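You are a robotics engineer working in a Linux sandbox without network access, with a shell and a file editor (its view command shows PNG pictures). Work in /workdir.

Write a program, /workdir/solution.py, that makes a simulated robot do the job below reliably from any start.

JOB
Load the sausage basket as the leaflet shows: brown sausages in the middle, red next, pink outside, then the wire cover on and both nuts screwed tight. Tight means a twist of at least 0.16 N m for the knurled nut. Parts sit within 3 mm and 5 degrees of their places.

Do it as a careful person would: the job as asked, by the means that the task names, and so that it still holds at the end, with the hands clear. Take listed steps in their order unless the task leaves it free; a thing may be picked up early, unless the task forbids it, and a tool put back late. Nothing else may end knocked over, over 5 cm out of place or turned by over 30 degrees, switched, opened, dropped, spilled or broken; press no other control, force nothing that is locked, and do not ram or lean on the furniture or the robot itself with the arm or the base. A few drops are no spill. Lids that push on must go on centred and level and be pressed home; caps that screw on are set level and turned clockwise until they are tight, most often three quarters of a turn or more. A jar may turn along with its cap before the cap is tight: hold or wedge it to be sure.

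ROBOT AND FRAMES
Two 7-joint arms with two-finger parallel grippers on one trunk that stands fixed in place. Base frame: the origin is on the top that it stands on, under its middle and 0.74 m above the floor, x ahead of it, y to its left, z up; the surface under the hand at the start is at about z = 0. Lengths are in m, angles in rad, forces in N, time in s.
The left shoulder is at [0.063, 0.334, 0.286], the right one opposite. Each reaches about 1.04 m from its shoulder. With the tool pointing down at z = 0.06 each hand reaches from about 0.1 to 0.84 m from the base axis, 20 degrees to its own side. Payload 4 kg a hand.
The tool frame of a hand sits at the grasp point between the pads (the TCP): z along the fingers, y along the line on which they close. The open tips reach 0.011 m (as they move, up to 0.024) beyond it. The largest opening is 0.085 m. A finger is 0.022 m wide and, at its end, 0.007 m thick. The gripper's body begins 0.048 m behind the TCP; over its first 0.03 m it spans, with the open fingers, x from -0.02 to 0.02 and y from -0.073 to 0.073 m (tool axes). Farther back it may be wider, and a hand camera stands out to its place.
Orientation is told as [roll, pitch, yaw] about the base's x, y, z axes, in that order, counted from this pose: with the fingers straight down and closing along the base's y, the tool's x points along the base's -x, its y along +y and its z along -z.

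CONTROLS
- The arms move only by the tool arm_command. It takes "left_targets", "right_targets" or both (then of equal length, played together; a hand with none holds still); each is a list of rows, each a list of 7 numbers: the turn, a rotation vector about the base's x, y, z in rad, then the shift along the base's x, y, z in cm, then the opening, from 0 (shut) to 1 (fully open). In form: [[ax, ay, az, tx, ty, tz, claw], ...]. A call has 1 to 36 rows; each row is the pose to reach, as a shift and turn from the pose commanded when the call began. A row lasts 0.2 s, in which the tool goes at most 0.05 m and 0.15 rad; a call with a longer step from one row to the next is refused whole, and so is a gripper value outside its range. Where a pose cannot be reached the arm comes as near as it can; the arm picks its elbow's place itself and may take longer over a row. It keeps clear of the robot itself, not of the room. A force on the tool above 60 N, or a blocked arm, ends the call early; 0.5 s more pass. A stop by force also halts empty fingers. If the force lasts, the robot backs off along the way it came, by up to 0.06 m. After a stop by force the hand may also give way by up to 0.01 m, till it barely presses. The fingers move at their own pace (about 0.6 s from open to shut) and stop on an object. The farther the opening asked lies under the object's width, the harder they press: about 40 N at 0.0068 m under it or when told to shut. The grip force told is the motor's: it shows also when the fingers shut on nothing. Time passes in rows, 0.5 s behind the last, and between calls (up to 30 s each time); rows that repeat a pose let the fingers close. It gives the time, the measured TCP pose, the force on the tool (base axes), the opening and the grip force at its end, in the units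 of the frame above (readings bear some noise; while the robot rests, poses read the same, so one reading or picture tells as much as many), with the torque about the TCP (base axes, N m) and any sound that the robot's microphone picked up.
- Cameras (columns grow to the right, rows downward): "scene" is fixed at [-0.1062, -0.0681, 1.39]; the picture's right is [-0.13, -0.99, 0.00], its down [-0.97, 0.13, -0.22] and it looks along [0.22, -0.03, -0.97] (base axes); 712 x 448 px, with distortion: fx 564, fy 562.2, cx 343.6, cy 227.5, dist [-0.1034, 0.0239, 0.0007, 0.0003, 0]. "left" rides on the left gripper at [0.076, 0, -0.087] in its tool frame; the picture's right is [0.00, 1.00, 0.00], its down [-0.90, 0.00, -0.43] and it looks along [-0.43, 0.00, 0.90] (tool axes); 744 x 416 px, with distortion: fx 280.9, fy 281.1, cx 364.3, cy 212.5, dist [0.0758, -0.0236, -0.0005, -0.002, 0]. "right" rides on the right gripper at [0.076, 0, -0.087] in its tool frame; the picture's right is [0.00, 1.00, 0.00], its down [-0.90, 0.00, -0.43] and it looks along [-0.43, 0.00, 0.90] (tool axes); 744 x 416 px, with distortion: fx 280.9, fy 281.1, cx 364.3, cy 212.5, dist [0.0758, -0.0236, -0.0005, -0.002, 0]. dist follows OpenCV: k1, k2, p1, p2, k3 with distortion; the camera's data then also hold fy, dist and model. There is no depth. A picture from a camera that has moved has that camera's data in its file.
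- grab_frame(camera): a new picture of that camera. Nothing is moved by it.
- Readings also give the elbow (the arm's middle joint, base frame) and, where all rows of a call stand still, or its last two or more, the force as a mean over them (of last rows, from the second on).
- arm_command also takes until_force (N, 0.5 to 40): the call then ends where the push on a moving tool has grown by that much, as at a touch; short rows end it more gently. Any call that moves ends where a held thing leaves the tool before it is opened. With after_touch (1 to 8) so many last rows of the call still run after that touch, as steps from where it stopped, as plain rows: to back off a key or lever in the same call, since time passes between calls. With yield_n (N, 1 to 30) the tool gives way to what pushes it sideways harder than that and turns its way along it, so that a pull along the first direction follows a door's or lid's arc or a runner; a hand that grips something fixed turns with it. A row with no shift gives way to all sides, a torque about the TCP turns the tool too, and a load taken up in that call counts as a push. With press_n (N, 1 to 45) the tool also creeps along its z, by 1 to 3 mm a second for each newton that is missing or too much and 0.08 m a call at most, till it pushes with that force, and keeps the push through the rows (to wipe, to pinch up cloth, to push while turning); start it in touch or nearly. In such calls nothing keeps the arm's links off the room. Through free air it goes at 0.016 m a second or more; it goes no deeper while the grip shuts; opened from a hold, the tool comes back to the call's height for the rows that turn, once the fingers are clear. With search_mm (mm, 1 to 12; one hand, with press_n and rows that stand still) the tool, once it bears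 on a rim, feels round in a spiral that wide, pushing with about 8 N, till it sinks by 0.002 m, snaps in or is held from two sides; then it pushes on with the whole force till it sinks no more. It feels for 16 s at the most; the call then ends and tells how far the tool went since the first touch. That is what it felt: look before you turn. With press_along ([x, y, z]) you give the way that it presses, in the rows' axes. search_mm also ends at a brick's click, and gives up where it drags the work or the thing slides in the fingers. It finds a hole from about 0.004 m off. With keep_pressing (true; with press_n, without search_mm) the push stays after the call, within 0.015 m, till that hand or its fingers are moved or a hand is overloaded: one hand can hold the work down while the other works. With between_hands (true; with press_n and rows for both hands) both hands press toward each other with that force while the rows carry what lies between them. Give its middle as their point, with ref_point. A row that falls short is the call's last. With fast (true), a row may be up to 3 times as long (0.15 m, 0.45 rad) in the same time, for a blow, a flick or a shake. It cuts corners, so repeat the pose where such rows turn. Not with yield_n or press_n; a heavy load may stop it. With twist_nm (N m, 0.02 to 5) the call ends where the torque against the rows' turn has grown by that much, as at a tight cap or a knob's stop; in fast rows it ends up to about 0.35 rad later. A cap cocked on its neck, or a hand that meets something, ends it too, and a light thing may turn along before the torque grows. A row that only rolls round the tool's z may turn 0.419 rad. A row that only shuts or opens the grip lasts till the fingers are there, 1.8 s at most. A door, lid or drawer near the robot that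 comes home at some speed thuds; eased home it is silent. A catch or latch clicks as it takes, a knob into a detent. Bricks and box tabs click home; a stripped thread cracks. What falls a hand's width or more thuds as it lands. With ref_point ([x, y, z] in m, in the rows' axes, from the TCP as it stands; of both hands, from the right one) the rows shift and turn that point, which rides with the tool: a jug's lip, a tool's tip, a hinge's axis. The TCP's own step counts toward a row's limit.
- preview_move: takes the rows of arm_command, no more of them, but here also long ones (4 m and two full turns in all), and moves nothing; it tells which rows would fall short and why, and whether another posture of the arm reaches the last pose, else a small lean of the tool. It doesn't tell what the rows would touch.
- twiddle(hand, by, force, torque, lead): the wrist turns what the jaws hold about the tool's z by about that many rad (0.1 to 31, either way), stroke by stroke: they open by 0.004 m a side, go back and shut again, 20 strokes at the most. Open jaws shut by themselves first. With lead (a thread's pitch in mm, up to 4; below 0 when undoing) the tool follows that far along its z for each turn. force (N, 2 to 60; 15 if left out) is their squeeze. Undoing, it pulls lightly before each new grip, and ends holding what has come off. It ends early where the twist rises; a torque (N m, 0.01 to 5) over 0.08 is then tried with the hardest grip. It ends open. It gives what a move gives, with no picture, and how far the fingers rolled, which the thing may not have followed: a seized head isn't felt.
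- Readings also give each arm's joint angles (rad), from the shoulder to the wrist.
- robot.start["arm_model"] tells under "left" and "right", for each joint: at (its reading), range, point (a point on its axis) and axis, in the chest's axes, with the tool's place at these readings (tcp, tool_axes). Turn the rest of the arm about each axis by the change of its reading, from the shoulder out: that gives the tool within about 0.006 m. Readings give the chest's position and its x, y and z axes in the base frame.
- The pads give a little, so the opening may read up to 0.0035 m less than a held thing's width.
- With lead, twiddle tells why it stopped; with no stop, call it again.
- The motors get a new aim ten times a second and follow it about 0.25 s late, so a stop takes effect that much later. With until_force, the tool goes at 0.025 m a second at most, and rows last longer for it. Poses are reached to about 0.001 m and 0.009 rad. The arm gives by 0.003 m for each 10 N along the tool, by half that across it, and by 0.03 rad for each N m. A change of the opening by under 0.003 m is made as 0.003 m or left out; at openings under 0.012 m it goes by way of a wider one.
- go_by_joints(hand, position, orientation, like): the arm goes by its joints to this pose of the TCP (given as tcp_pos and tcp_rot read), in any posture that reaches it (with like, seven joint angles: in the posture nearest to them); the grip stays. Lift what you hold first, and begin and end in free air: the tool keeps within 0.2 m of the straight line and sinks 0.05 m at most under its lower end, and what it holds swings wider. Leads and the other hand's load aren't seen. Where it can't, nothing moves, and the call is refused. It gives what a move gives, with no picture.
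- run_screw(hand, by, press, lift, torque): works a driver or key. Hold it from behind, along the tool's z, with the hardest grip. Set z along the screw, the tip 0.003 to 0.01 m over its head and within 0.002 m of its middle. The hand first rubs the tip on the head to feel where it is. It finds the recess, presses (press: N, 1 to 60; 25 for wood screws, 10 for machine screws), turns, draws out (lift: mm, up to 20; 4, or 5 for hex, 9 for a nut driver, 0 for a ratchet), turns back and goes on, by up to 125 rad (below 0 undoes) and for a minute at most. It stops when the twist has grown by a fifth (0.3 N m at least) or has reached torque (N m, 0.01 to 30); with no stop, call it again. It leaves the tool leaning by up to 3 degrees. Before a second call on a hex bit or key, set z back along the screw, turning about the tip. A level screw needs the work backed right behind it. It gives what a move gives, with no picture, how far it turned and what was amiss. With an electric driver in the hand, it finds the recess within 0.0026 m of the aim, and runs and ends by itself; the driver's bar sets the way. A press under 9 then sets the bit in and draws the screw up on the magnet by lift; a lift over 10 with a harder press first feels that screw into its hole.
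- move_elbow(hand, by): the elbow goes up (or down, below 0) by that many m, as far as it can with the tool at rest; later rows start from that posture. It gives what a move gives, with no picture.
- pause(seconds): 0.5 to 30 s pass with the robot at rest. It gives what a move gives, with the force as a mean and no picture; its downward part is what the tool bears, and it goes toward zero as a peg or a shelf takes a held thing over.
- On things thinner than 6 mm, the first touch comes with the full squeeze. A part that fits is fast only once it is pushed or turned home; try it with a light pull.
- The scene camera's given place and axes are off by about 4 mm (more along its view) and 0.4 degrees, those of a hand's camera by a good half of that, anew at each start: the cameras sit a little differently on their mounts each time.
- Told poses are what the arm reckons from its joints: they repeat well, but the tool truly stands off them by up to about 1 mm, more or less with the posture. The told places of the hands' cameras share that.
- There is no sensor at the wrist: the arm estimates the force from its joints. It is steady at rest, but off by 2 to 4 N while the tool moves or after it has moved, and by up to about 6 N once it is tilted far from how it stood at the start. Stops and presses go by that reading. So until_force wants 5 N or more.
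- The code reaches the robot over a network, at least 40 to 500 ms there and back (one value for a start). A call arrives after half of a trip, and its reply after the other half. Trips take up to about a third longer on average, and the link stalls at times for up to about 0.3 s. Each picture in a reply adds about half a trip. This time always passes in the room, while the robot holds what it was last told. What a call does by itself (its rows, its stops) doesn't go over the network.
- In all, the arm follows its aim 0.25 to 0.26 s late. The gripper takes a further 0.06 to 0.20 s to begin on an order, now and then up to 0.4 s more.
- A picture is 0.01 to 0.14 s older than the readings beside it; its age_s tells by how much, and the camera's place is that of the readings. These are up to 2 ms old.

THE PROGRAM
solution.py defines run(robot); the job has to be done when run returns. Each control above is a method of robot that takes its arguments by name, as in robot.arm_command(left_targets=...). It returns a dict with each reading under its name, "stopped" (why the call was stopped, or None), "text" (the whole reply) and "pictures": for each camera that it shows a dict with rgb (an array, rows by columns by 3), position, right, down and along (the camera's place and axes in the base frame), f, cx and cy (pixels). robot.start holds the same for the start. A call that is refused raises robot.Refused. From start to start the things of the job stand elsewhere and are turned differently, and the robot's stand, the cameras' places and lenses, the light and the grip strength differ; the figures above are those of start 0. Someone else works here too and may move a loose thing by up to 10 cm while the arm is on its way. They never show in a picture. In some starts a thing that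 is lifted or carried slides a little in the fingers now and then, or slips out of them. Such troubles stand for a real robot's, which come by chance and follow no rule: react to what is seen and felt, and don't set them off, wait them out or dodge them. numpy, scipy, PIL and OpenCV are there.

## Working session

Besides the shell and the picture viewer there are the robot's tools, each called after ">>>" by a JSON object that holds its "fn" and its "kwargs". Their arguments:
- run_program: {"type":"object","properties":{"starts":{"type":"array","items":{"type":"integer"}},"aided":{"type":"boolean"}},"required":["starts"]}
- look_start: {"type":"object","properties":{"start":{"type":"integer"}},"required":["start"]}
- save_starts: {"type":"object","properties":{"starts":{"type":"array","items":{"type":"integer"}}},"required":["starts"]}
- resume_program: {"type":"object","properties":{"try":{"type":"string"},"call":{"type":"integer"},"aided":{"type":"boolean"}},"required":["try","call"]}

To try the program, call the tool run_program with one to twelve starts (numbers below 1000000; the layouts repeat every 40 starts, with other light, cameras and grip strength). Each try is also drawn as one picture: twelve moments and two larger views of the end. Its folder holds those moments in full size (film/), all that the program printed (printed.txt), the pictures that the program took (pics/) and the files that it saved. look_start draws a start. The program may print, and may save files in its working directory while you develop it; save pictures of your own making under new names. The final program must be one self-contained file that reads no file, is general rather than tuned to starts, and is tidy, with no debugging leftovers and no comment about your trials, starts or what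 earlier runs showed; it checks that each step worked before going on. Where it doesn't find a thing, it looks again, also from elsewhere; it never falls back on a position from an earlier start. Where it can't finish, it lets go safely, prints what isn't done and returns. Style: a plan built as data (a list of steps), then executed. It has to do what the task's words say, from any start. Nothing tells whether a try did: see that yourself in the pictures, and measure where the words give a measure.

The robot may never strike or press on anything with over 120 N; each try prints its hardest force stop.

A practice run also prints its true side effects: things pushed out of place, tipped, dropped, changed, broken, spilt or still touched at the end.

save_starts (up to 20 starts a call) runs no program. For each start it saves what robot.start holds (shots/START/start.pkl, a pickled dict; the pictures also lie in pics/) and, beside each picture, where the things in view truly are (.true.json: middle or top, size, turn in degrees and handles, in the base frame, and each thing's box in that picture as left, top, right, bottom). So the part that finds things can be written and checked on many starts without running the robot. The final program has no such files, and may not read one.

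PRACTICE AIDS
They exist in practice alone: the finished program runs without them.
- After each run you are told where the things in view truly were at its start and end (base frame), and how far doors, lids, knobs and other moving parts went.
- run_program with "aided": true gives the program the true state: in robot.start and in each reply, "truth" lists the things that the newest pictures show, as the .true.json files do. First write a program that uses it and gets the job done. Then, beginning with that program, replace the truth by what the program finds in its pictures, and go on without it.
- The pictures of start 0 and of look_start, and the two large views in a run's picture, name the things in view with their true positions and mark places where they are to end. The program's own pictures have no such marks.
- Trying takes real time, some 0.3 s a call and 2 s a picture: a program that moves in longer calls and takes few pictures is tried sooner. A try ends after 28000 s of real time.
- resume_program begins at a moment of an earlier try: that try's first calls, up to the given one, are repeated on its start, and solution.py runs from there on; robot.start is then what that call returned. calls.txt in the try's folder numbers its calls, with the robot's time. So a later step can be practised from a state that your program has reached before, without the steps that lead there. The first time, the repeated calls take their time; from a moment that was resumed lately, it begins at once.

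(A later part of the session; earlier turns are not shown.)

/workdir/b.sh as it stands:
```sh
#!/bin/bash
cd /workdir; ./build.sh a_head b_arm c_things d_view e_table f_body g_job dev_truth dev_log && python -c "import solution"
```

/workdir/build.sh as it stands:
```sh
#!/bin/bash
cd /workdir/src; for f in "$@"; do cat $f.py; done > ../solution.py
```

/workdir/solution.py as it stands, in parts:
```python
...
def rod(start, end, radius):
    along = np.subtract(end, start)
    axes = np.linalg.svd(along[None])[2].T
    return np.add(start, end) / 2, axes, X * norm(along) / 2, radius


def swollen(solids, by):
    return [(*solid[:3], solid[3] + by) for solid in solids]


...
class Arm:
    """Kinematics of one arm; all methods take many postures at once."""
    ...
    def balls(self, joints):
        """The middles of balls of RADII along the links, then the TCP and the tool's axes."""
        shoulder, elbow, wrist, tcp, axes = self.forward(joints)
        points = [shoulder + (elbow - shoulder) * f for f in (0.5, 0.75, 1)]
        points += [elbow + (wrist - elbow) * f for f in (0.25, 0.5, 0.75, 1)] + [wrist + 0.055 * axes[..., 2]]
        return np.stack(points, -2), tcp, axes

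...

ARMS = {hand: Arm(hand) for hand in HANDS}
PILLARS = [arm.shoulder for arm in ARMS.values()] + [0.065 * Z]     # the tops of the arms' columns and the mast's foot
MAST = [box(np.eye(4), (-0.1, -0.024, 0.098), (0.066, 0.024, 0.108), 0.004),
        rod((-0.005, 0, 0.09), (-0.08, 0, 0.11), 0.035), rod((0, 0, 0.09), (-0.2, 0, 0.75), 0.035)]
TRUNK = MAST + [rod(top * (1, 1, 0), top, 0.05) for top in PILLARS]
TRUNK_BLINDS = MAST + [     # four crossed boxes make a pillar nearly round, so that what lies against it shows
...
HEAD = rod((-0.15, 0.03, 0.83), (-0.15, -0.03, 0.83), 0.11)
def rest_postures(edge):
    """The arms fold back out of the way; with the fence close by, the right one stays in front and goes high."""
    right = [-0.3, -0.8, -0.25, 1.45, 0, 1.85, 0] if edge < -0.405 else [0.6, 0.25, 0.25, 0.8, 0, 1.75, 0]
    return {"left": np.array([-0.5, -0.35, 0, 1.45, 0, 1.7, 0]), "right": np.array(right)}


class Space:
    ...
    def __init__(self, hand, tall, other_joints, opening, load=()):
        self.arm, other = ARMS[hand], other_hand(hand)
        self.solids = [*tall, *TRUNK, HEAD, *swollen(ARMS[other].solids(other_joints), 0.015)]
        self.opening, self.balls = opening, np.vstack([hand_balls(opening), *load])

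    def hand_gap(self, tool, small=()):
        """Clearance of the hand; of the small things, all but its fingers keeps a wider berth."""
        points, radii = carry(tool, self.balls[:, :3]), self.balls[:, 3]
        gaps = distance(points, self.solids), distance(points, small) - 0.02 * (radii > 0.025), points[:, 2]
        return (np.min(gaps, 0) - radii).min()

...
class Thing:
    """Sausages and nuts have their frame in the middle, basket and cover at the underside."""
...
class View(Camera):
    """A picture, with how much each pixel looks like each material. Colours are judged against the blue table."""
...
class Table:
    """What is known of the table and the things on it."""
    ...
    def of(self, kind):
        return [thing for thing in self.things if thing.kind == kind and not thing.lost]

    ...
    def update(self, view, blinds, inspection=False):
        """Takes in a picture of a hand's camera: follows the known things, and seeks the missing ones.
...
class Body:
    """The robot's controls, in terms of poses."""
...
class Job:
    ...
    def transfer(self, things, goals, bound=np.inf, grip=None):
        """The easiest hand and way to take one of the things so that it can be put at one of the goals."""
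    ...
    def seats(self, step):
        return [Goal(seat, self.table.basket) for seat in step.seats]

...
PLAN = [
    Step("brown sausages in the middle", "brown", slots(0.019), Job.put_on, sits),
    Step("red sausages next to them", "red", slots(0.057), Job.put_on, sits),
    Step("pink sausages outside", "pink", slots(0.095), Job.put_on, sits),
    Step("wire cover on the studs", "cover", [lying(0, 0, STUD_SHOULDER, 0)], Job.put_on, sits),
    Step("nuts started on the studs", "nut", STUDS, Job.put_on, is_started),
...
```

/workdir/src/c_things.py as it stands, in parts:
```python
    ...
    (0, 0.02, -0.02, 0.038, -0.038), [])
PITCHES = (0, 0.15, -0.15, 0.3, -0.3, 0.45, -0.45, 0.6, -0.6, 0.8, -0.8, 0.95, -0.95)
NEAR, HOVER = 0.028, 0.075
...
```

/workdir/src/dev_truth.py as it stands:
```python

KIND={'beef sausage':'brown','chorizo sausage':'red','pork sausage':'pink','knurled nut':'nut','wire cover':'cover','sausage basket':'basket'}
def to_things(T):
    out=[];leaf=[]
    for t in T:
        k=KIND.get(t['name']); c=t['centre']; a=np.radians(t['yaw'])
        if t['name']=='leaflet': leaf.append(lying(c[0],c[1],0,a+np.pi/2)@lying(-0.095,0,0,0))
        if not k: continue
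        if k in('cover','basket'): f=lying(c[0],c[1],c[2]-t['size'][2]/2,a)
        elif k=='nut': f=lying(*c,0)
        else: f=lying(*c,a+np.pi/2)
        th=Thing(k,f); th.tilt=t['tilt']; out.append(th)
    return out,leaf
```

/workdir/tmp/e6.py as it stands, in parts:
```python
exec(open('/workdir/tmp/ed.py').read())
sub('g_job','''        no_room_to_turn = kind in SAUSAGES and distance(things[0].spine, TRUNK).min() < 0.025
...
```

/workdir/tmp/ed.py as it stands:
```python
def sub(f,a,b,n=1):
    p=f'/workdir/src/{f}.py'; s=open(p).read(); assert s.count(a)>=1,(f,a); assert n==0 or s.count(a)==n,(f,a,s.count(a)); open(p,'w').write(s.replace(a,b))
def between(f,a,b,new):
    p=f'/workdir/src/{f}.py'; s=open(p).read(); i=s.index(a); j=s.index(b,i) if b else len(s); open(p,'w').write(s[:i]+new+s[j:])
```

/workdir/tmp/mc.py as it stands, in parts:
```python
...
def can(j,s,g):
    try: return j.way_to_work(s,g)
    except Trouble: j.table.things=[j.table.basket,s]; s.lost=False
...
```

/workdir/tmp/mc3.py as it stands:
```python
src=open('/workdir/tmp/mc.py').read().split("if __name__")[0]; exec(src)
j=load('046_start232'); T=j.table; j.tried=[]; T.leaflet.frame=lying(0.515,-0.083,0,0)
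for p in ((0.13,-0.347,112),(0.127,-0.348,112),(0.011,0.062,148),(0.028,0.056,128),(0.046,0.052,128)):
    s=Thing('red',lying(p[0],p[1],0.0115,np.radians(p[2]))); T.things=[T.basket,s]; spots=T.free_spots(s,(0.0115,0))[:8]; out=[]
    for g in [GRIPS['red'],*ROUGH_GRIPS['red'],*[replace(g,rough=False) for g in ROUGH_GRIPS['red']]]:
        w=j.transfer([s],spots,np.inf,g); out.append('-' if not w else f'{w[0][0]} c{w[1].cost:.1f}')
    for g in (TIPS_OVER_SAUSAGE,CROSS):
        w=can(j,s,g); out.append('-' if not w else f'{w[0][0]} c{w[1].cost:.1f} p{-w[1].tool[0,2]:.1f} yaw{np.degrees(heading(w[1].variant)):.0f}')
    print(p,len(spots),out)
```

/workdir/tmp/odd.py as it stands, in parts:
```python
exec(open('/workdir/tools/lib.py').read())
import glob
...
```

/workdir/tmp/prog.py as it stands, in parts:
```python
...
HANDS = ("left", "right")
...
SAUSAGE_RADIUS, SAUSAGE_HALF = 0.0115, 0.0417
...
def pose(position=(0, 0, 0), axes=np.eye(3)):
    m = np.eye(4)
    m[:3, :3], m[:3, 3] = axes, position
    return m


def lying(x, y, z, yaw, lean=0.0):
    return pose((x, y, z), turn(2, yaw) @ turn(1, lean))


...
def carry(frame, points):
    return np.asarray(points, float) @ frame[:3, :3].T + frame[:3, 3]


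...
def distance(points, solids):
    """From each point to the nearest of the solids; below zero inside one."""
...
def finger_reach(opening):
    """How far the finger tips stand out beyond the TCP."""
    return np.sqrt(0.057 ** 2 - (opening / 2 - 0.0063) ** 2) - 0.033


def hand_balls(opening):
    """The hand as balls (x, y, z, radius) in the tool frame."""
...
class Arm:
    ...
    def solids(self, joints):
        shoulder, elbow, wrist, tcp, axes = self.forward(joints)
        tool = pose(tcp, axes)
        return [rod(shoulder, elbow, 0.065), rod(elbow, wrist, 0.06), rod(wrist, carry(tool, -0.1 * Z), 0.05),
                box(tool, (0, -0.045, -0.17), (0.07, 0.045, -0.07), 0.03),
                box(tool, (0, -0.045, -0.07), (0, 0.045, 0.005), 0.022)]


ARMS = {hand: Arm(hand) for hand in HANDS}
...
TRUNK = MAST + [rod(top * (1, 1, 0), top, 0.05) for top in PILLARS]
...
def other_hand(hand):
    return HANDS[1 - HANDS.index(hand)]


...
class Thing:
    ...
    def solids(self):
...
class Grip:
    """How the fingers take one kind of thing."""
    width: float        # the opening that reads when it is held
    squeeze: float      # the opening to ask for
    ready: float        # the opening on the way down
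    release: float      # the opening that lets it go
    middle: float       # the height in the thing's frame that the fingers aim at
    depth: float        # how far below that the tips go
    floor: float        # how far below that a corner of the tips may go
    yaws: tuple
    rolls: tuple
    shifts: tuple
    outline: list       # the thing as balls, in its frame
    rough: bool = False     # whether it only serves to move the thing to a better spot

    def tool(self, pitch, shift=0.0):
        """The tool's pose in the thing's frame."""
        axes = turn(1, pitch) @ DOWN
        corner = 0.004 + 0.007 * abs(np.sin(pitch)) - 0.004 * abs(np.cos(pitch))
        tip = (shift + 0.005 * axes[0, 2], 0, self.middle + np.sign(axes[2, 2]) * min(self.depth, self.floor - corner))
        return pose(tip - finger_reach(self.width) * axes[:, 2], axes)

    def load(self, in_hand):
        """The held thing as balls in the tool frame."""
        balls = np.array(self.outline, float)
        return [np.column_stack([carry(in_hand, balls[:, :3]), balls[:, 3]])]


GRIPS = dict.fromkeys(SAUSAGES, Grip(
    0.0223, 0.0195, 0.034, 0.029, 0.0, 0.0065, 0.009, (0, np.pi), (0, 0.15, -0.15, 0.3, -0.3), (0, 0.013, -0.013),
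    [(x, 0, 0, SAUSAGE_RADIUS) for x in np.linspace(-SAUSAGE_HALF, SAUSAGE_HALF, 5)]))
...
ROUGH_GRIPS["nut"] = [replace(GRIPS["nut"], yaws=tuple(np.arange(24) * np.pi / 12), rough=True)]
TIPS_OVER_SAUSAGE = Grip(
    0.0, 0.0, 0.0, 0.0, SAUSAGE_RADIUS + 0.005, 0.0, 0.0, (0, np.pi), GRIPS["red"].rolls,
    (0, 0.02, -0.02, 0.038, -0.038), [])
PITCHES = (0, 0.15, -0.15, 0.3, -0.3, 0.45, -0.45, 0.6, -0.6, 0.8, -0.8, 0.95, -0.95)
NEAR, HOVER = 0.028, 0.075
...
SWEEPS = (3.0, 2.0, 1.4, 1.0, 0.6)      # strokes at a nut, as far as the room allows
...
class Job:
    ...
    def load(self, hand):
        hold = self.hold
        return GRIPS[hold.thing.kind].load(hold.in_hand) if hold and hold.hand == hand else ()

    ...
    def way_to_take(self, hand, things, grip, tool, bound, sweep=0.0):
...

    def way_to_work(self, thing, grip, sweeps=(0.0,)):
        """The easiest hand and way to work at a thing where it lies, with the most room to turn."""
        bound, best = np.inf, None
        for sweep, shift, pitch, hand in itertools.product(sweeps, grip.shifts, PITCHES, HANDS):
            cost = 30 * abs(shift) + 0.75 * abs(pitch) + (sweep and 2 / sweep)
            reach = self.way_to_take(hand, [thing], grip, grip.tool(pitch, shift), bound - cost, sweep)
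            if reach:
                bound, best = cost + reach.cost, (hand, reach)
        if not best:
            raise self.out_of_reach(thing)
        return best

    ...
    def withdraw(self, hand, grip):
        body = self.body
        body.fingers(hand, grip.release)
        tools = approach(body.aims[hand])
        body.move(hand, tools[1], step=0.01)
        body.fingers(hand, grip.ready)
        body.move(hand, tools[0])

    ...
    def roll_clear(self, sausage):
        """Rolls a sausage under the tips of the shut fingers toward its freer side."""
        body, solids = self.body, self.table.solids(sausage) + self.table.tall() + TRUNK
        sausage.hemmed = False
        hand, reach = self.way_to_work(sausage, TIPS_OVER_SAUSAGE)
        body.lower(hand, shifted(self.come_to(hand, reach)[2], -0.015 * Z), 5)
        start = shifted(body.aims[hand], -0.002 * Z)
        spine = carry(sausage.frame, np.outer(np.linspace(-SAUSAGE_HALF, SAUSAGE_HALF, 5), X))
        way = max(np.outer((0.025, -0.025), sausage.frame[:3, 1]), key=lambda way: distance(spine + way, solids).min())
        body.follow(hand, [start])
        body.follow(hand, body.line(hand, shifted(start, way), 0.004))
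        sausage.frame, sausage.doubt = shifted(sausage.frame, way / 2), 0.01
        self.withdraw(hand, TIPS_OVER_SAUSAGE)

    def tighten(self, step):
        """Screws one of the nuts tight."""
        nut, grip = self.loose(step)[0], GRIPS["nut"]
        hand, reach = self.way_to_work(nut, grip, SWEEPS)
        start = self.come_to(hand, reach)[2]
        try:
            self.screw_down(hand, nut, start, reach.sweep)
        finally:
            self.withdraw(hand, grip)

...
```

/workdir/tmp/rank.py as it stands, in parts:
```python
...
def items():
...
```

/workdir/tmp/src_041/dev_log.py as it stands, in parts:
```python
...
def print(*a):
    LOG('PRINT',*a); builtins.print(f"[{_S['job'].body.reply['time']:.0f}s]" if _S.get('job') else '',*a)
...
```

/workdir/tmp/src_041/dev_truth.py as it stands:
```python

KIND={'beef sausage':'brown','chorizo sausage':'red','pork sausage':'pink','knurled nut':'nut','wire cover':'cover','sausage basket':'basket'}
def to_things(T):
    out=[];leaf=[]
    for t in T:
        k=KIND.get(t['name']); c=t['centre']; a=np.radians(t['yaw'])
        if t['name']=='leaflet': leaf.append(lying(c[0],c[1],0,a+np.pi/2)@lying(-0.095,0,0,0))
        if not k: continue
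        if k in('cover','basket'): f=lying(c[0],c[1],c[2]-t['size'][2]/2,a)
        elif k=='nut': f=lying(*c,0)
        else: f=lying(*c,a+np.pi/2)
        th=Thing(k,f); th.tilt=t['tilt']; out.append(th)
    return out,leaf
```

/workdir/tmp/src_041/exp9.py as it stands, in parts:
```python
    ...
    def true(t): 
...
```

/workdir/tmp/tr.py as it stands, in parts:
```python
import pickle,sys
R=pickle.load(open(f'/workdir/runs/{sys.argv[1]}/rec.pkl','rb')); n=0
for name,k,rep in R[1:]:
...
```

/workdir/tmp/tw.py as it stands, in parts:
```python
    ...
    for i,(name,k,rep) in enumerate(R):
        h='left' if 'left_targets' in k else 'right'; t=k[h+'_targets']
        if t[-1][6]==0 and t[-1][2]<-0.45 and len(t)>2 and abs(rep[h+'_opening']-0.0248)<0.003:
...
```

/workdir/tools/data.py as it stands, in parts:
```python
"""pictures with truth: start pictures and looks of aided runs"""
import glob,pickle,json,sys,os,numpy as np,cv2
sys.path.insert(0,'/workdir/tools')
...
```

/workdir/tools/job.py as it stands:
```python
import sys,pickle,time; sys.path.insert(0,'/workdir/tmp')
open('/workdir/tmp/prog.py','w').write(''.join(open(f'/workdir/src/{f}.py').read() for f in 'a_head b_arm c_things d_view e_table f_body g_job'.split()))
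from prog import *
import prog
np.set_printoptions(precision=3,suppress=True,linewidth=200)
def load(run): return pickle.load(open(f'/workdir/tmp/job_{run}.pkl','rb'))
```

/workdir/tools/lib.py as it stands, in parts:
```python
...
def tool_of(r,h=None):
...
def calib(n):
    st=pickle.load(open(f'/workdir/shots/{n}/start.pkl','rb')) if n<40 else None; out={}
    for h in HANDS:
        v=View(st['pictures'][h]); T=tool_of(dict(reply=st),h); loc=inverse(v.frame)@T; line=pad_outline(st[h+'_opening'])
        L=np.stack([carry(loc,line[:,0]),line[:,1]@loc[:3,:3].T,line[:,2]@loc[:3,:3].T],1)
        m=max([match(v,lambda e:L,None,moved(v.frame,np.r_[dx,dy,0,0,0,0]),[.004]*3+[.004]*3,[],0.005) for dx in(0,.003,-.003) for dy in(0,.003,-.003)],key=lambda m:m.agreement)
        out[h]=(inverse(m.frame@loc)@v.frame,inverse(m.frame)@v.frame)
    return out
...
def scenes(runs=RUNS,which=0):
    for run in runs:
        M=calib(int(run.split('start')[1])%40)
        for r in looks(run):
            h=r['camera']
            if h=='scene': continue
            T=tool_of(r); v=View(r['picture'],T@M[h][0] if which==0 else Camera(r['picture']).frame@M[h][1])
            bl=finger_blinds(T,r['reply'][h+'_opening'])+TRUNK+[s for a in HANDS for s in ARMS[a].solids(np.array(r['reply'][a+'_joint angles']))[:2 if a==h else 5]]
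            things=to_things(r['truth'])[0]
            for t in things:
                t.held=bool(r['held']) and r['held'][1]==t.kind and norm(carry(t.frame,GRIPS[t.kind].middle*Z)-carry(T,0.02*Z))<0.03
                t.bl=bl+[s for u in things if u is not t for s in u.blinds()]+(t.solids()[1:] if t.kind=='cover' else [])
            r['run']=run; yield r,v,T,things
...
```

```bash
cd /workdir && export OMP_NUM_THREADS=1 && cat > tmp/e7.py <<'E'
exec(open('/workdir/tmp/ed.py').read())
sub('c_things','''    rough: bool = False     # whether it only serves to move the thing to a better spot
''','''    rough: bool = False     # whether it only serves to move the thing to a better spot
    lead: float = 0.005     # how far leaning fingers reach past the place that they aim at
''')
sub('c_things','''        tip = (shift + 0.005 * axes[0, 2], 0, self.middle + np.sign(axes[2, 2]) * min(self.depth, self.floor - corner))
        return pose(tip - finger_reach(self.width) * axes[:, 2], axes)
''','''        height = self.middle + np.sign(axes[2, 2]) * min(self.depth, self.floor - corner)
        return pose((shift + self.lead * axes[0, 2], 0, height) - finger_reach(self.width) * axes[:, 2], axes)
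''')
sub('c_things','''TIPS_OVER_SAUSAGE = Grip(
    0.0, 0.0, 0.0, 0.0, SAUSAGE_RADIUS + 0.005, 0.0, 0.0, (0, np.pi), GRIPS["red"].rolls,
    (0, 0.02, -0.02, 0.038, -0.038), [])
''','''TIPS_ALONG = Grip(      # shut fingers just over a sausage, to roll it
    0.0, 0.0, 0.0, 0.0, SAUSAGE_RADIUS + 0.005, 0.0, 0.0, (0, np.pi), GRIPS["red"].rolls,
    (0, 0.02, -0.02, 0.038, -0.038), [])
TIPS_ACROSS = replace(TIPS_ALONG, yaws=np.radians([45, 90, 135, 225, 270, 315]), rolls=(0,), shifts=(0,), lead=0.016)
''')
sub('g_job','''    def way_to_work(self, thing, grip, sweeps=(0.0,)):''','''    def way_to_work(self, thing, grips, sweeps=(0.0,)):''')
sub('g_job','''        for sweep, shift, pitch, hand in itertools.product(sweeps, grip.shifts, PITCHES, HANDS):
''','''        holds = [(grip, shift) for grip in grips for shift in grip.shifts]
        for sweep, (grip, shift), pitch, hand in itertools.product(sweeps, holds, PITCHES, HANDS):
''')
sub('g_job','self.way_to_work(sausage, TIPS_OVER_SAUSAGE)','self.way_to_work(sausage, [TIPS_ALONG, TIPS_ACROSS])')
sub('g_job','self.withdraw(hand, TIPS_OVER_SAUSAGE)','self.withdraw(hand, TIPS_ALONG)')
sub('g_job','self.way_to_work(nut, grip, SWEEPS)','self.way_to_work(nut, [grip], SWEEPS)')
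E
python3 tmp/e7.py; sed -i 's/^CROSS=.*/CROSS=TIPS_ACROSS; TIPS_OVER_SAUSAGE=TIPS_ALONG/; s/j.way_to_work(s,g)/j.way_to_work(s,[g])/' tmp/mc.py; python3 tmp/mc3.py; ./b.sh; grep -n "" runs/047_start232/calls.txt | sed -n 148,165p | tr '\n' ' '
```

```text
(0.13, -0.347, 112) 8 ['-', '-', '-', 'l c4.0', 'l c1.5', '-', '-']
(0.127, -0.348, 112) 8 ['-', '-', '-', 'l c4.1', 'l c1.7', '-', '-']
(0.011, 0.062, 148) 8 ['-', '-', '-', '-', 'r c1.4', 'r c2.6 p-0.0 yaw-0', '-']
(0.028, 0.056, 128) 8 ['-', '-', '-', '-', 'r c1.1', 'r c1.5 p-0.0 yaw180', '-']
(0.046, 0.052, 128) 8 ['-', '-', '-', '-', 'r c1.0', 'r c1.4 p-0.0 yaw180', '-']
148:148 387.5 s arm_command 149:149 389.2 s arm_command 150:150 394.2 s go_by_joints 151:151 394.4 s grab_frame 152:152 402.0 s go_by_joints 153:153 402.2 s grab_frame 154:154 404.5 s arm_command 155:155 404.7 s grab_frame 156:156 406.2 s arm_command 157:157 408.9 s arm_command 158:158 410.5 s arm_command 159:159 411.8 s arm_command 160:160 412.7 s arm_command 161:161 414.8 s arm_command 162:162 416.4 s arm_command 163:163 418.1 s arm_command 164:164 422.5 s go_by_joints 165:165 422.7 s grab_frame 
```

```bash
cd /workdir && export OMP_NUM_THREADS=1 && cat > tmp/e8.py <<'E'
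exec(open('/workdir/tmp/ed.py').read())
between('c_things','TIPS_ALONG = Grip(','PITCHES = (','''TIPS_OVER_SAUSAGE = Grip(
    0.0, 0.0, 0.0, 0.0, SAUSAGE_RADIUS + 0.005, 0.0, 0.0, (0, np.pi), GRIPS["red"].rolls,
    (0, 0.022, -0.022, 0.044, -0.044), [], lead=0.016)
''')
sub('g_job','''    def way_to_work(self, thing, grips, sweeps=(0.0,)):''','''    def way_to_work(self, thing, grip, sweeps=(0.0,), skews=(0.0,)):''')
sub('g_job','''        holds = [(grip, shift) for grip in grips for shift in grip.shifts]
        for sweep, (grip, shift), pitch, hand in itertools.product(sweeps, holds, PITCHES, HANDS):
            cost = 30 * abs(shift) + 0.75 * abs(pitch) + (sweep and 2 / sweep)
            reach = self.way_to_take(hand, [thing], grip, grip.tool(pitch, shift), bound - cost, sweep)
''','''        for sweep, skew, shift, pitch, hand in itertools.product(sweeps, skews, grip.shifts, PITCHES, HANDS):
            cost = abs(skew) + 30 * abs(shift) + 0.75 * abs(pitch) + (sweep and 2 / sweep)
            tool = lying(shift, 0, 0, skew) @ grip.tool(pitch)
            reach = self.way_to_take(hand, [thing], grip, tool, bound - cost, sweep)
''')
sub('g_job','self.way_to_work(sausage, [TIPS_ALONG, TIPS_ACROSS])','self.way_to_work(sausage, TIPS_OVER_SAUSAGE, skews=np.radians([0, 45, -45, 90]))')
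sub('g_job','self.withdraw(hand, TIPS_ALONG)','self.withdraw(hand, TIPS_OVER_SAUSAGE)')
sub('g_job','self.way_to_work(nut, [grip], SWEEPS)','self.way_to_work(nut, grip, SWEEPS)')
E
python3 tmp/e8.py; grep -n -A4 "^TIPS" src/c_things.py; sed -i 's/^CROSS=.*/CROSS=1/; s/j.way_to_work(s,\[g\])/j.way_to_work(s,TIPS_OVER_SAUSAGE,skews=np.radians([0,45,-45,90] if g==1 else [0]))/' tmp/mc.py; sed -i 's/yaw{np.degrees(heading(w\[1\].variant)):.0f}/skew{np.degrees(heading(w[1].tool)):.0f} {w[1].tool[:2,3]} roll{w[1].variant[2,1]:.2f}/' tmp/mc3.py; time python3 tmp/mc3.py; ./b.sh; awk '$2>625 && $2<680' runs/047_start232/calls.txt | tr '\n' ' '
```

```text
115:TIPS_OVER_SAUSAGE = Grip(
116-    0.0, 0.0, 0.0, 0.0, SAUSAGE_RADIUS + 0.005, 0.0, 0.0, (0, np.pi), GRIPS["red"].rolls,
117-    (0, 0.022, -0.022, 0.044, -0.044), [], lead=0.016)
118-PITCHES = (0, 0.15, -0.15, 0.3, -0.3, 0.45, -0.45, 0.6, -0.6, 0.8, -0.8, 0.95, -0.95)
119-NEAR, HOVER = 0.028, 0.075
(0.13, -0.347, 112) 8 ['-', '-', '-', 'l c4.0', 'l c1.5', 'l c2.9 p-0.3 skew-0 [0.042 0.   ] roll-0.30', 'l c1.3 p0.5 skew-45 [ 0.004 -0.004] roll0.15']
(0.127, -0.348, 112) 8 ['-', '-', '-', 'l c4.1', 'l c1.7', '-', 'l c1.4 p0.5 skew-45 [ 0.004 -0.004] roll0.15']
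(0.011, 0.062, 148) 8 ['-', '-', '-', '-', 'r c1.4', 'r c2.6 p-0.0 skew-0 [0. 0.] roll0.30', 'r c1.6 p-0.1 skew-45 [-0.001  0.001] roll0.30']
(0.028, 0.056, 128) 8 ['-', '-', '-', '-', 'r c1.1', 'r c1.5 p-0.0 skew-0 [0. 0.] roll-0.30', 'r c1.5 p-0.0 skew-0 [0. 0.] roll-0.30']
(0.046, 0.052, 128) 8 ['-', '-', '-', '-', 'r c1.0', 'r c1.4 p-0.0 skew-0 [0. 0.] roll-0.30', 'r c1.4 p-0.0 skew-0 [0. 0.] roll-0.30']
252 627.3 s go_by_joints 253 630.5 s go_by_joints 254 630.7 s grab_frame 255 632.9 s arm_command 256 633.2 s grab_frame 257 634.8 s arm_command 258 637.5 s arm_command 259 638.6 s arm_command 260 640.2 s arm_command 261 641.8 s arm_command 262 642.9 s arm_command 263 647.1 s go_by_joints 264 650.4 s go_by_joints 265 650.6 s grab_frame 266 656.9 s go_by_joints 267 657.1 s grab_frame 268 662.5 s go_by_joints 269 662.7 s grab_frame 270 665.9 s go_by_joints 271 666.1 s grab_frame 272 673.0 s go_by_joints 273 673.3 s grab_frame 274 677.5 s go_by_joints 275 677.8 s grab_frame 
real	0m29.404s
user	0m29.312s
sys	0m0.072s
```

>>> {"fn": "resume_program", "kwargs": {"try": "047_start232", "call": 265, "aided": true}}

```text
start 232: the program ran to its end; ended at 2041 s after 580 calls; force stops 0; side effects: none; picture: runs/048_start232/film.png
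truly, at the start (base frame, m): sausage basket middle [0.267, -0.059, 0.026], turned -91.0 degrees; pork sausage middle [0.253, 0.167, 0.02], turned -7.0 degrees; chorizo sausage middle [0.091, 0.205, 0.018], turned 54.0 degrees; beef sausage middle [0.193, 0.169, 0.02], turned -2.0 degrees; beef sausage middle [0.447, -0.285, 0.012], turned -130.0 degrees; chorizo sausage middle [0.265, -0.329, 0.02], turned 9.0 degrees; pork sausage middle [0.175, -0.306, 0.02], turned 42.0 degrees; wire cover middle [0.41, 0.001, 0.022], turned -89.0 degrees; knurled nut middle [0.49, 0.196, 0.008], turned -142.0 degrees; knurled nut middle [0.131, -0.09, 0.008], turned -179.0 degrees; leaflet middle [0.61, -0.083, 0.133], turned -91.0 degrees; meat board middle [0.265, -0.329, 0.004], turned -81.0 degrees; courgette slice middle [0.406, 0.328, 0.022], turned -130.0 degrees; corn wheel middle [0.33, 0.328, 0.023], turned 110.0 degrees; corn wheel middle [0.406, 0.403, 0.023], turned -170.0 degrees
truly, at the end (base frame, m): sausage basket middle [0.267, -0.058, 0.026], turned -91.0 degrees; pork sausage middle [0.268, 0.036, 0.026], turned 89.0 degrees; chorizo sausage middle [0.267, 0.0, 0.026], turned 89.0 degrees; beef sausage middle [0.267, -0.039, 0.026], turned -91.0 degrees; beef sausage middle [0.266, -0.078, 0.026], turned -91.0 degrees; chorizo sausage middle [0.267, -0.114, 0.026], turned -91.0 degrees; pork sausage middle [0.267, -0.154, 0.026], turned 89.0 degrees; wire cover middle [0.267, -0.059, 0.061], turned -91.0 degrees; knurled nut middle [0.266, -0.185, 0.051], turned 55.0 degrees; knurled nut middle [0.268, 0.069, 0.051], turned -162.0 degrees
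[820s] relay pink
[820s] roll pink [ 129. -365.   12.]
[878s] the hand did not come to its pose
[885s] relay pink
[885s] roll pink [ 130. -364.   11.]
[921s] the pink is not where it was
[942s] the hand did not come to its pose
[970s] the hand did not come to its pose
[992s] the hand did not come to its pose
[1017s] something is in the fingers' way at the pink
[1028s] roll pink [ 165. -351.   18.]
[1079s] the hand did not come to its pose
[1101s] the hand did not come to its pose
[1122s] the hand did not come to its pose
[1142s] the hand did not come to its pose
[1165s] something is in the fingers' way at the pink
[1174s] roll pink [ 161. -352.   18.]
[1231s] something is in the fingers' way at the pink
[1242s] roll pink [ 167. -354.   12.]
[1299s] something is in the fingers' way at the pink
[1306s] roll pink [ 171. -349.   18.]
[1347s] the hand did not come to its pose
[1374s] the hand did not come to its pose
[2041s] looks 97 cpu 197
```

```bash
cd /workdir && export OMP_NUM_THREADS=1 && grep -v "held a" runs/048_start232/log.txt | cut -c1-115 | awk '/PRINT|take|LOSE|stop|SLID|lower/ || /look/ && /z0.0/' | sed -n 1,32p; cat > tmp/short.py <<'E'
exec(open('/workdir/tools/lib.py').read())
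R=pickle.load(open(f'{sys.argv[1]}/rec.pkl','rb')); seen=0
for i,(n,k,r) in enumerate(R):
    if n=='arm_command' and not isinstance(r,str):
        t=r['text']
        if 'short' in t or 'reach' in t or 'itself' in t:
            h='left' if 'left_targets' in k else 'right'; o=other_hand(h); T=tool_of(dict(reply=r),h); b=hand_balls(r[h+'_opening']); P=carry(T,b[:,:3])
            g=distance(P,TRUNK)-b[:,3]; g2=distance(P,ARMS[o].solids(np.array(r[o+'_joint angles'])))-b[:,3]
            print(i,r['time'],h,T[:3,3],T[:3,2],f'trunk {g.min()*1000:.0f} ball{g.argmin()} other {g2.min()*1000:.0f}',t[:t.find('time')][:200].replace('\n',' ') if seen<3 else ''); seen+=1
E
python3 tmp/short.py runs/048_start232 | head -40
```

```text
  LOSE brown [423.1  -3.5  19.5]
  LOSE brown [386.4 301.2  19.5]
  look8 r t780 z0.06 miss[] ba(1.4,-0.2,0.8,0.4°) pi(-1.6,-0.2,-0.3,0.1°)
  lower short 0.3
take right pink open 0.0229 F 5.5 cost 0.4 pitch 0.43
  look10 r t795 z0.07 miss[] ba(-0.8,1.7,-0.6,0.4°) pi*(-1.3,0.8,-0.5,0.3°) co(-1.2,2.6,-0.3,-0.4°)
  lower short 1.3
PRINT relay pink
PRINT roll pink [ 129. -365.   12.]
  look13 l t848 z0.08 miss[] pi(-0.6,-0.3,-0.4,0.2°)
  lower short 0.7
   stop arm_command stopped in row 4 (left hand): the force on the tool changed by as much
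   stop arm_command stopped in row 4 (left hand): the force on the tool changed by as much
  lower short 10.5
PRINT the hand did not come to its pose
PRINT relay pink
PRINT roll pink [ 130. -364.   11.]
  look18 l t898 z0.08 miss[] pi(-0.9,0.3,-0.3,0.2°)
  lower short 0.0
   stop arm_command stopped in row 6 (left hand): the force on the tool changed by as much
   stop arm_command stopped in row 4 (left hand): the force on the tool changed by as much
  lower short 8.7
PRINT the pink is not where it was
PRINT the hand did not come to its pose
PRINT the hand did not come to its pose
PRINT the hand did not come to its pose
  look29 l t1012 z0.06 miss[] pi(-0.3,1.4,-0.7,-0.3°)
  lower short 5.0
PRINT something is in the fingers' way at the pink
PRINT roll pink [ 165. -351.   18.]
  look32 l t1038 z0.09 miss[] pi(1.4,0.9,7.5,0.1°)
  lower short 0.2
67 876.3 left [ 0.14 -0.37  0.06] [-0.28 -0.09 -0.96] trunk 6 ball15 other 18 
68 877.2 left [ 0.14 -0.37  0.06] [-0.28 -0.1  -0.96] trunk 6 ball15 other 18 
69 878.2 left [ 0.14 -0.37  0.06] [-0.28 -0.1  -0.96] trunk 6 ball15 other 18 
98 940.5 left [ 0.16 -0.34  0.07] [-0.26 -0.17 -0.95] trunk 10 ball7 other 51 
99 941.4 left [ 0.16 -0.34  0.07] [-0.26 -0.17 -0.95] trunk 10 ball7 other 51 
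100 942.3 left [ 0.16 -0.34  0.07] [-0.26 -0.17 -0.95] trunk 11 ball7 other 51 
110 968.6 left [ 0.17 -0.35  0.1 ] [-0.14 -0.03 -0.99] trunk 12 ball15 other 18 
111 969.5 left [ 0.17 -0.35  0.1 ] [-0.14 -0.04 -0.99] trunk 13 ball15 other 18 
112 970.4 left [ 0.17 -0.35  0.1 ] [-0.14 -0.04 -0.99] trunk 13 ball15 other 18 
121 990.3 left [ 0.16 -0.34  0.07] [-0.26 -0.17 -0.95] trunk 10 ball7 other 51 
122 991.2 left [ 0.16 -0.34  0.07] [-0.26 -0.17 -0.95] trunk 10 ball7 other 51 
123 992.2 left [ 0.16 -0.34  0.07] [-0.26 -0.17 -0.95] trunk 10 ball7 other 51 
161 1077.4 left [ 0.17 -0.34  0.11] [-0.15 -0.04 -0.99] trunk 12 ball15 other 26 
162 1078.4 left [ 0.17 -0.34  0.11] [-0.15 -0.04 -0.99] trunk 12 ball15 other 26 
163 1079.3 left [ 0.17 -0.34  0.11] [-0.15 -0.04 -0.99] trunk 12 ball15 other 25 
172 1099.0 left [ 0.16 -0.33  0.08] [-0.2  -0.35 -0.91] trunk 7 ball7 other 46 
173 1099.9 left [ 0.16 -0.33  0.08] [-0.2  -0.35 -0.91] trunk 7 ball7 other 46 
174 1100.8 left [ 0.16 -0.33  0.08] [-0.2  -0.35 -0.91] trunk 7 ball7 other 47 
183 1120.2 left [ 0.17 -0.35  0.08] [-0.2  -0.35 -0.91] trunk 11 ball7 other 49 
184 1121.2 left [ 0.17 -0.35  0.08] [-0.2  -0.35 -0.91] trunk 11 ball7 other 49 
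185 1122.1 left [ 0.17 -0.35  0.08] [-0.2  -0.35 -0.91] trunk 11 ball7 other 49 
193 1140.2 left [ 0.16 -0.34  0.07] [-0.26 -0.16 -0.95] trunk 10 ball7 other 50 
194 1141.1 left [ 0.16 -0.34  0.07] [-0.26 -0.16 -0.95] trunk 11 ball7 other 51 
195 1142.0 left [ 0.16 -0.34  0.07] [-0.26 -0.16 -0.95] trunk 11 ball7 other 51 
294 1345.0 left [ 0.17 -0.32  0.07] [-0.03 -0.53 -0.85] trunk 7 ball15 other 64 
295 1345.9 left [ 0.17 -0.32  0.07] [-0.03 -0.53 -0.85] trunk 7 ball15 other 64 
296 1346.8 left [ 0.17 -0.32  0.07] [-0.03 -0.53 -0.85] trunk 7 ball15 other 64 
307 1372.6 left [ 0.17 -0.32  0.06] [ 0.02 -0.72 -0.69] trunk 7 ball7 other 62 
308 1373.5 left [ 0.17 -0.32  0.06] [ 0.02 -0.72 -0.69] trunk 7 ball7 other 62 
309 1374.5 left [ 0.17 -0.32  0.06] [ 0.02 -0.72 -0.69] trunk 7 ball7 other 62 
```

```bash
cd /workdir && export OMP_NUM_THREADS=1 && cat > tmp/short2.py <<'E'
exec(open('/workdir/tools/lib.py').read())
import collections
D=collections.defaultdict(list); shown=0
for f in sys.argv[1:]:
  R=pickle.load(open(f,'rb'))
  for i,(n,k,r) in enumerate(R):
    if n=='arm_command' and not isinstance(r,str):
        t=r['text']; short='short' in t or 'reach' in t or 'itself' in t
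        h='left' if 'left_targets' in k else 'right'; T=tool_of(dict(reply=r),h); b=hand_balls(r[h+'_opening']); P=carry(T,b[:,:3]); big=b[:,3]>0.02
        if short and shown<2: print(t[:300].replace('\n',' | ')); shown+=1
        own=3+HANDS.index(h); parts={'plate':TRUNK[:2],'pole':TRUNK[2:3],'own':[TRUNK[own]],'other':[TRUNK[7-own]],'foot':TRUNK[5:]}
        g={k:(distance(P,s)-b[:,3]) for k,s in parts.items()}; k=min(g,key=lambda k:g[k][big].min())
        if g[k][big].min()<0.03: D[k,short].append((round(g[k][big].min()*1000),round(g[k][~big].min()*1000)))
        elif short: D['far',short].append((f[5:17],i))
for k in sorted(D): print(k,len(D[k]),sorted(set(D[k]))[:16])
E
python3 tmp/short2.py runs/04[0678]*/rec.pkl runs/03[5679]*/rec.pkl | cut -c1-330
```

```text
time: 441.9 | left_tcp_pos: [0.2706, 0.4441, 0.5317] | left_tcp_rot: [-0.002, 0.342, -2.639] | left_ft_force: [1.6, -2.2, -1.8] | left_moment: [0.37, 0.05, 0.31] | left_opening: 0.0344 | left_grip_force: 0.0 | left_joint angles: [-0.478, -0.351, 0.009, 1.452, 0.01, 1.698, -0.014] | left_elbow: [-0.0711, 0.268, 0.68
time: 442.8 | left_tcp_pos: [0.2707, 0.4441, 0.5317] | left_tcp_rot: [-0.002, 0.342, -2.639] | left_ft_force: [1.6, -2.1, -1.8] | left_moment: [0.36, 0.05, 0.3] | left_opening: 0.0344 | left_grip_force: 0.1 | left_joint angles: [-0.478, -0.351, 0.009, 1.452, 0.01, 1.698, -0.014] | left_elbow: [-0.0711, 0.268, 0.681
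('foot', False) 9 [(2, 1), (3, 5), (14, 15), (15, 15), (18, 19), (18, 24), (26, 28), (29, 49)]
('other', False) 223 [(6, 12), (7, 12), (7, 14), (9, 17), (10, 4), (10, 12), (10, 18), (10, 19), (10, 21), (11, 4), (11, 12), (11, 18), (11, 19), (11, 21), (11, 22), (12, 13)]
('other', True) 36 [(6, 12), (7, 12), (7, 14), (7, 15), (9, 8), (10, 17), (10, 18), (10, 21), (11, 18), (11, 21), (12, 22), (12, 23), (13, 23)]
('own', False) 22 [(19, 10), (20, 11), (20, 61), (20, 62), (21, 16), (21, 18), (21, 62), (22, 16), (23, 61), (23, 62), (24, 62)]
('plate', False) 73 [(-6, 22), (-4, 27), (1, 35), (1, 39), (2, 10), (2, 11), (2, 22), (2, 23), (2, 24), (3, 20), (3, 21), (3, 27), (3, 28), (4, 17), (4, 26), (4, 29)]
('plate', True) 3 [(8, 13)]
('pole', False) 27 [(5, 18), (5, 19), (6, 19), (8, 19), (13, 17), (13, 22), (15, 27), (18, 29), (20, 31), (21, 36), (22, 29), (22, 30), (23, 34), (23, 35), (24, 26), (24, 27)]
```

```bash
cd /workdir && export OMP_NUM_THREADS=1 && cat > tmp/e9.py <<'E'
exec(open('/workdir/tmp/ed.py').read())
sub('b_arm','''PILLARS = [arm.shoulder for arm in ARMS.values()] + [0.065 * Z]     # the tops of the arms' columns and the mast's foot
''','''PILLARS = [arm.shoulder for arm in ARMS.values()] + [0.065 * Z]     # the tops of the arms' columns and the mast's foot
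''')
sub('b_arm','''        self.solids = [*tall, *TRUNK, HEAD, *swollen(ARMS[other].solids(other_joints), 0.015)]
''','''        self.solids = [*tall, *TRUNK, HEAD, *swollen(ARMS[other].solids(other_joints), 0.015)]
        self.column = [pillar(ARMS[other].shoulder)]
''')
sub('b_arm','''TRUNK = MAST + [rod(top * (1, 1, 0), top, 0.05) for top in PILLARS]''','''TRUNK = MAST + [pillar(top) for top in PILLARS]''')
sub('b_arm','''ARMS = {hand: Arm(hand) for hand in HANDS}
''','''def pillar(top):
    return rod(top * (1, 1, 0), top, 0.05)


ARMS = {hand: Arm(hand) for hand in HANDS}
''')
sub('b_arm','''        """Clearance of the hand; of the small things, all but its fingers keeps a wider berth."""
        points, radii = carry(tool, self.balls[:, :3]), self.balls[:, 3]
        gaps = distance(points, self.solids), distance(points, small) - 0.02 * (radii > 0.025), points[:, 2]
''','''        """Clearance of the hand; its thick parts keep a wider berth of small things and the other arm's column."""
        points, radii = carry(tool, self.balls[:, :3]), self.balls[:, 3]
        gaps = (distance(points, self.solids), distance(points, small) - 0.02 * (radii > 0.025),
                distance(points, self.column) - 0.006 * (radii > 0.02), points[:, 2])
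''')
E
python3 tmp/e9.py; ls tools shots | tr '\n' ' '; ls shots/0 shots/0/pics; cat > tmp/feas.py <<'E'
"""planning on the true layouts, for a program file"""
import sys,pickle,json,glob,importlib.util,numpy as np,types
g={}; exec(open(sys.argv[1]).read()+open('/workdir/src/dev_truth.py').read(),g); globals().update({k:v for k,v in g.items() if not k.startswith('__')})
for n in map(int,sys.argv[2:]):
    st=pickle.load(open(f'/workdir/shots/{n}/start.pkl','rb')); TT={}
    for f in glob.glob(f'/workdir/shots/{n}/**/*.true.json',recursive=True):
        d=json.load(open(f)); d=d if isinstance(d,list) else d.get('things',d)
        for t in d: TT[t['name'],tuple(t['centre'])]=t
    things,leaf=to_things(list(TT.values()))
    j=Job.__new__(Job); j.robot=types.SimpleNamespace(start=st); j.body=Body(j.robot); j.hold=None; j.tried=[]; j.table=T=Table(View(st['pictures']['scene'])); j.rests=rest_postures(T.edge)
    T.leaflet.frame=min(leaf,key=lambda f:f[1,3]) if leaf else None; T.things=things; out=[]
    if not T.basket: print(n,'no basket'); continue
    for step in PLAN[:5]:
        for t in T.of(step.kind):
            w=j.transfer([t],j.seats(step)); out.append(f'{t.kind[0]}'+(f'{w[1].cost:.1f}' if w else '---'))
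    for goal in j.seats(PLAN[5]):
        t=Thing('nut',goal.frame,turned=0.5)
        try: h,r=j.way_to_work(t,GRIPS['nut'],SWEEPS); out.append(f'T{r.cost:.1f}/{r.sweep}')
        except Trouble: out.append('T---')
    print(n,*out,flush=True)
E
./build.sh a_head b_arm c_things d_view e_table f_body g_job; cp solution.py tmp/new.py; (timeout 550 python3 tmp/feas.py final_041.py $(seq 0 39) > tmp/f_old.txt 2>&1 & timeout 550 python3 tmp/feas.py tmp/new.py $(seq 0 39) > tmp/f_new.txt 2>&1; wait); wc -l tmp/f_old.txt tmp/f_new.txt; diff tmp/f_old.txt tmp/f_new.txt | grep '^[<>]'
```

```text
shots: 0 1 10 11 12 13 14 15 16 17 18 19 2 20 21 22 23 24 25 26 27 28 29 3 30 31 32 33 34 35 36 37 38 39 4 5 6 7 8 9  tools: col.py data.py endstate.py fence.py geo.py grid.py job.py lib.py mock.py mont.py plan.py reach.py replay.py tab.py truthworld.py shots/0:
pics
start.pkl

shots/0/pics:
000_left.json
000_left.png
000_left.true.json
000_right.json
000_right.png
000_right.true.json
000_scene.json
000_scene.png
000_scene.true.json
  40 tmp/f_old.txt
  40 tmp/f_new.txt
  80 total
< 0 b0.1 b0.2 r0.2 r0.3 p0.4 p0.9 c0.1 n0.0 n0.1 T0.2/2.0 T0.2/3.0
> 0 b0.1 b0.2 r0.2 r0.3 p0.4 p2.5 c0.1 n0.0 n0.1 T0.2/2.0 T0.2/3.0
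< 11 b0.2 b0.2 r0.2 r0.2 p0.1 p0.2 c0.1 n0.3 n0.2 T0.7/3.0 T0.2/3.0
> 11 b0.2 b0.2 r0.2 r0.2 p0.1 p0.5 c0.1 n0.3 n0.2 T0.7/3.0 T0.2/3.0
< 17 b0.1 b0.2 r0.4 r0.2 p0.1 p0.9 c0.1 n0.0 n0.0 T0.3/3.0 T0.2/3.0
< 18 b0.2 b0.1 r0.8 r0.4 p0.1 p1.5 c0.1 n0.1 n0.2 T0.3/3.0 T0.1/3.0
< 19 b0.2 b0.2 r0.1 r0.7 p0.2 c0.2 n0.5 T0.8/3.0 T0.3/3.0
< 20 b0.1 b0.1 r0.3 r0.2 p0.0 p0.6 c0.1 n0.1 n0.2 T0.3/3.0 T0.1/3.0
< 21 b0.2 b0.2 r0.5 r0.1 p0.2 p0.5 c0.1 n0.1 n0.2 T0.4/3.0 T0.2/3.0
> 17 b0.1 b0.2 r0.3 r0.2 p0.1 p0.9 c0.1 n0.0 n0.0 T0.3/3.0 T0.2/3.0
> 18 b0.2 b0.1 r0.6 r0.4 p0.1 p1.5 c0.1 n0.1 n0.2 T0.3/3.0 T0.1/3.0
> 19 b0.2 b0.2 r0.1 r0.7 p0.2 c0.2 n0.6 T0.8/3.0 T0.3/3.0
> 20 b0.1 b0.1 r0.5 r0.2 p0.0 p0.7 c0.1 n0.1 n0.2 T0.3/3.0 T0.1/3.0
> 21 b0.2 b0.2 r0.7 r0.1 p0.2 p0.4 c0.1 n0.1 n0.2 T0.4/3.0 T0.2/3.0
< 26 b0.2 b0.3 r0.5 r0.3 p0.2 p0.1 c0.1 n0.1 n0.0 T0.3/3.0 T0.1/3.0
> 26 b0.2 b0.3 r0.6 r0.3 p0.2 p0.1 c0.1 n0.1 n0.0 T0.3/3.0 T0.1/3.0
< 28 b0.2 b0.2 r0.3 r0.2 p0.3 p0.3 c0.1 n0.1 n0.1 T0.3/3.0 T0.1/3.0
> 28 b0.2 b0.2 r0.4 r0.2 p0.3 p0.3 c0.1 n0.1 n0.1 T0.3/3.0 T0.1/3.0
< 32 b0.1 b0.2 r0.3 r0.3 p0.1 p1.2 c0.1 n0.0 n0.1 T0.3/3.0 T0.1/3.0
> 32 b0.1 b0.2 r0.3 r0.3 p0.1 p1.3 c0.1 n0.0 n0.1 T0.3/3.0 T0.1/3.0
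< 38 b0.2 b0.1 r0.1 r0.1 p0.1 p0.3 c0.1 n0.1 n0.7 T0.3/3.0 T0.1/3.0
< 39 b0.2 b0.2 r0.3 r0.2 p0.2 p0.3 c0.1 n0.1 n0.1 T0.7/3.0 T0.1/3.0
> 38 b0.9 b0.1 r0.1 r0.1 p0.1 p0.3 c0.1 n0.1 n0.7 T0.3/3.0 T0.1/3.0
> 39 b0.4 b0.2 r0.3 r0.2 p0.2 p0.3 c0.1 n0.1 n0.1 T0.7/3.0 T0.1/3.0
```

```bash
cd /workdir; cat build.sh b.sh; wc solution.py; md5sum solution.py tmp/new.py final_041.py; awk 'length>120' solution.py; ls runs | tail -5
```

```text
#!/bin/bash
cd /workdir/src; for f in "$@"; do cat $f.py; done > ../solution.py
#!/bin/bash
cd /workdir; ./build.sh a_head b_arm c_things d_view e_table f_body g_job dev_truth dev_log && python -c "import solution"
 1841 11518 92998 solution.py
965d22f4c87c0daef5a0123049164b4d  solution.py
965d22f4c87c0daef5a0123049164b4d  tmp/new.py
05c71994cf6be6cab5239f78d9eab862  final_041.py
045_start232
045_start233
046_start232
047_start232
048_start232
```

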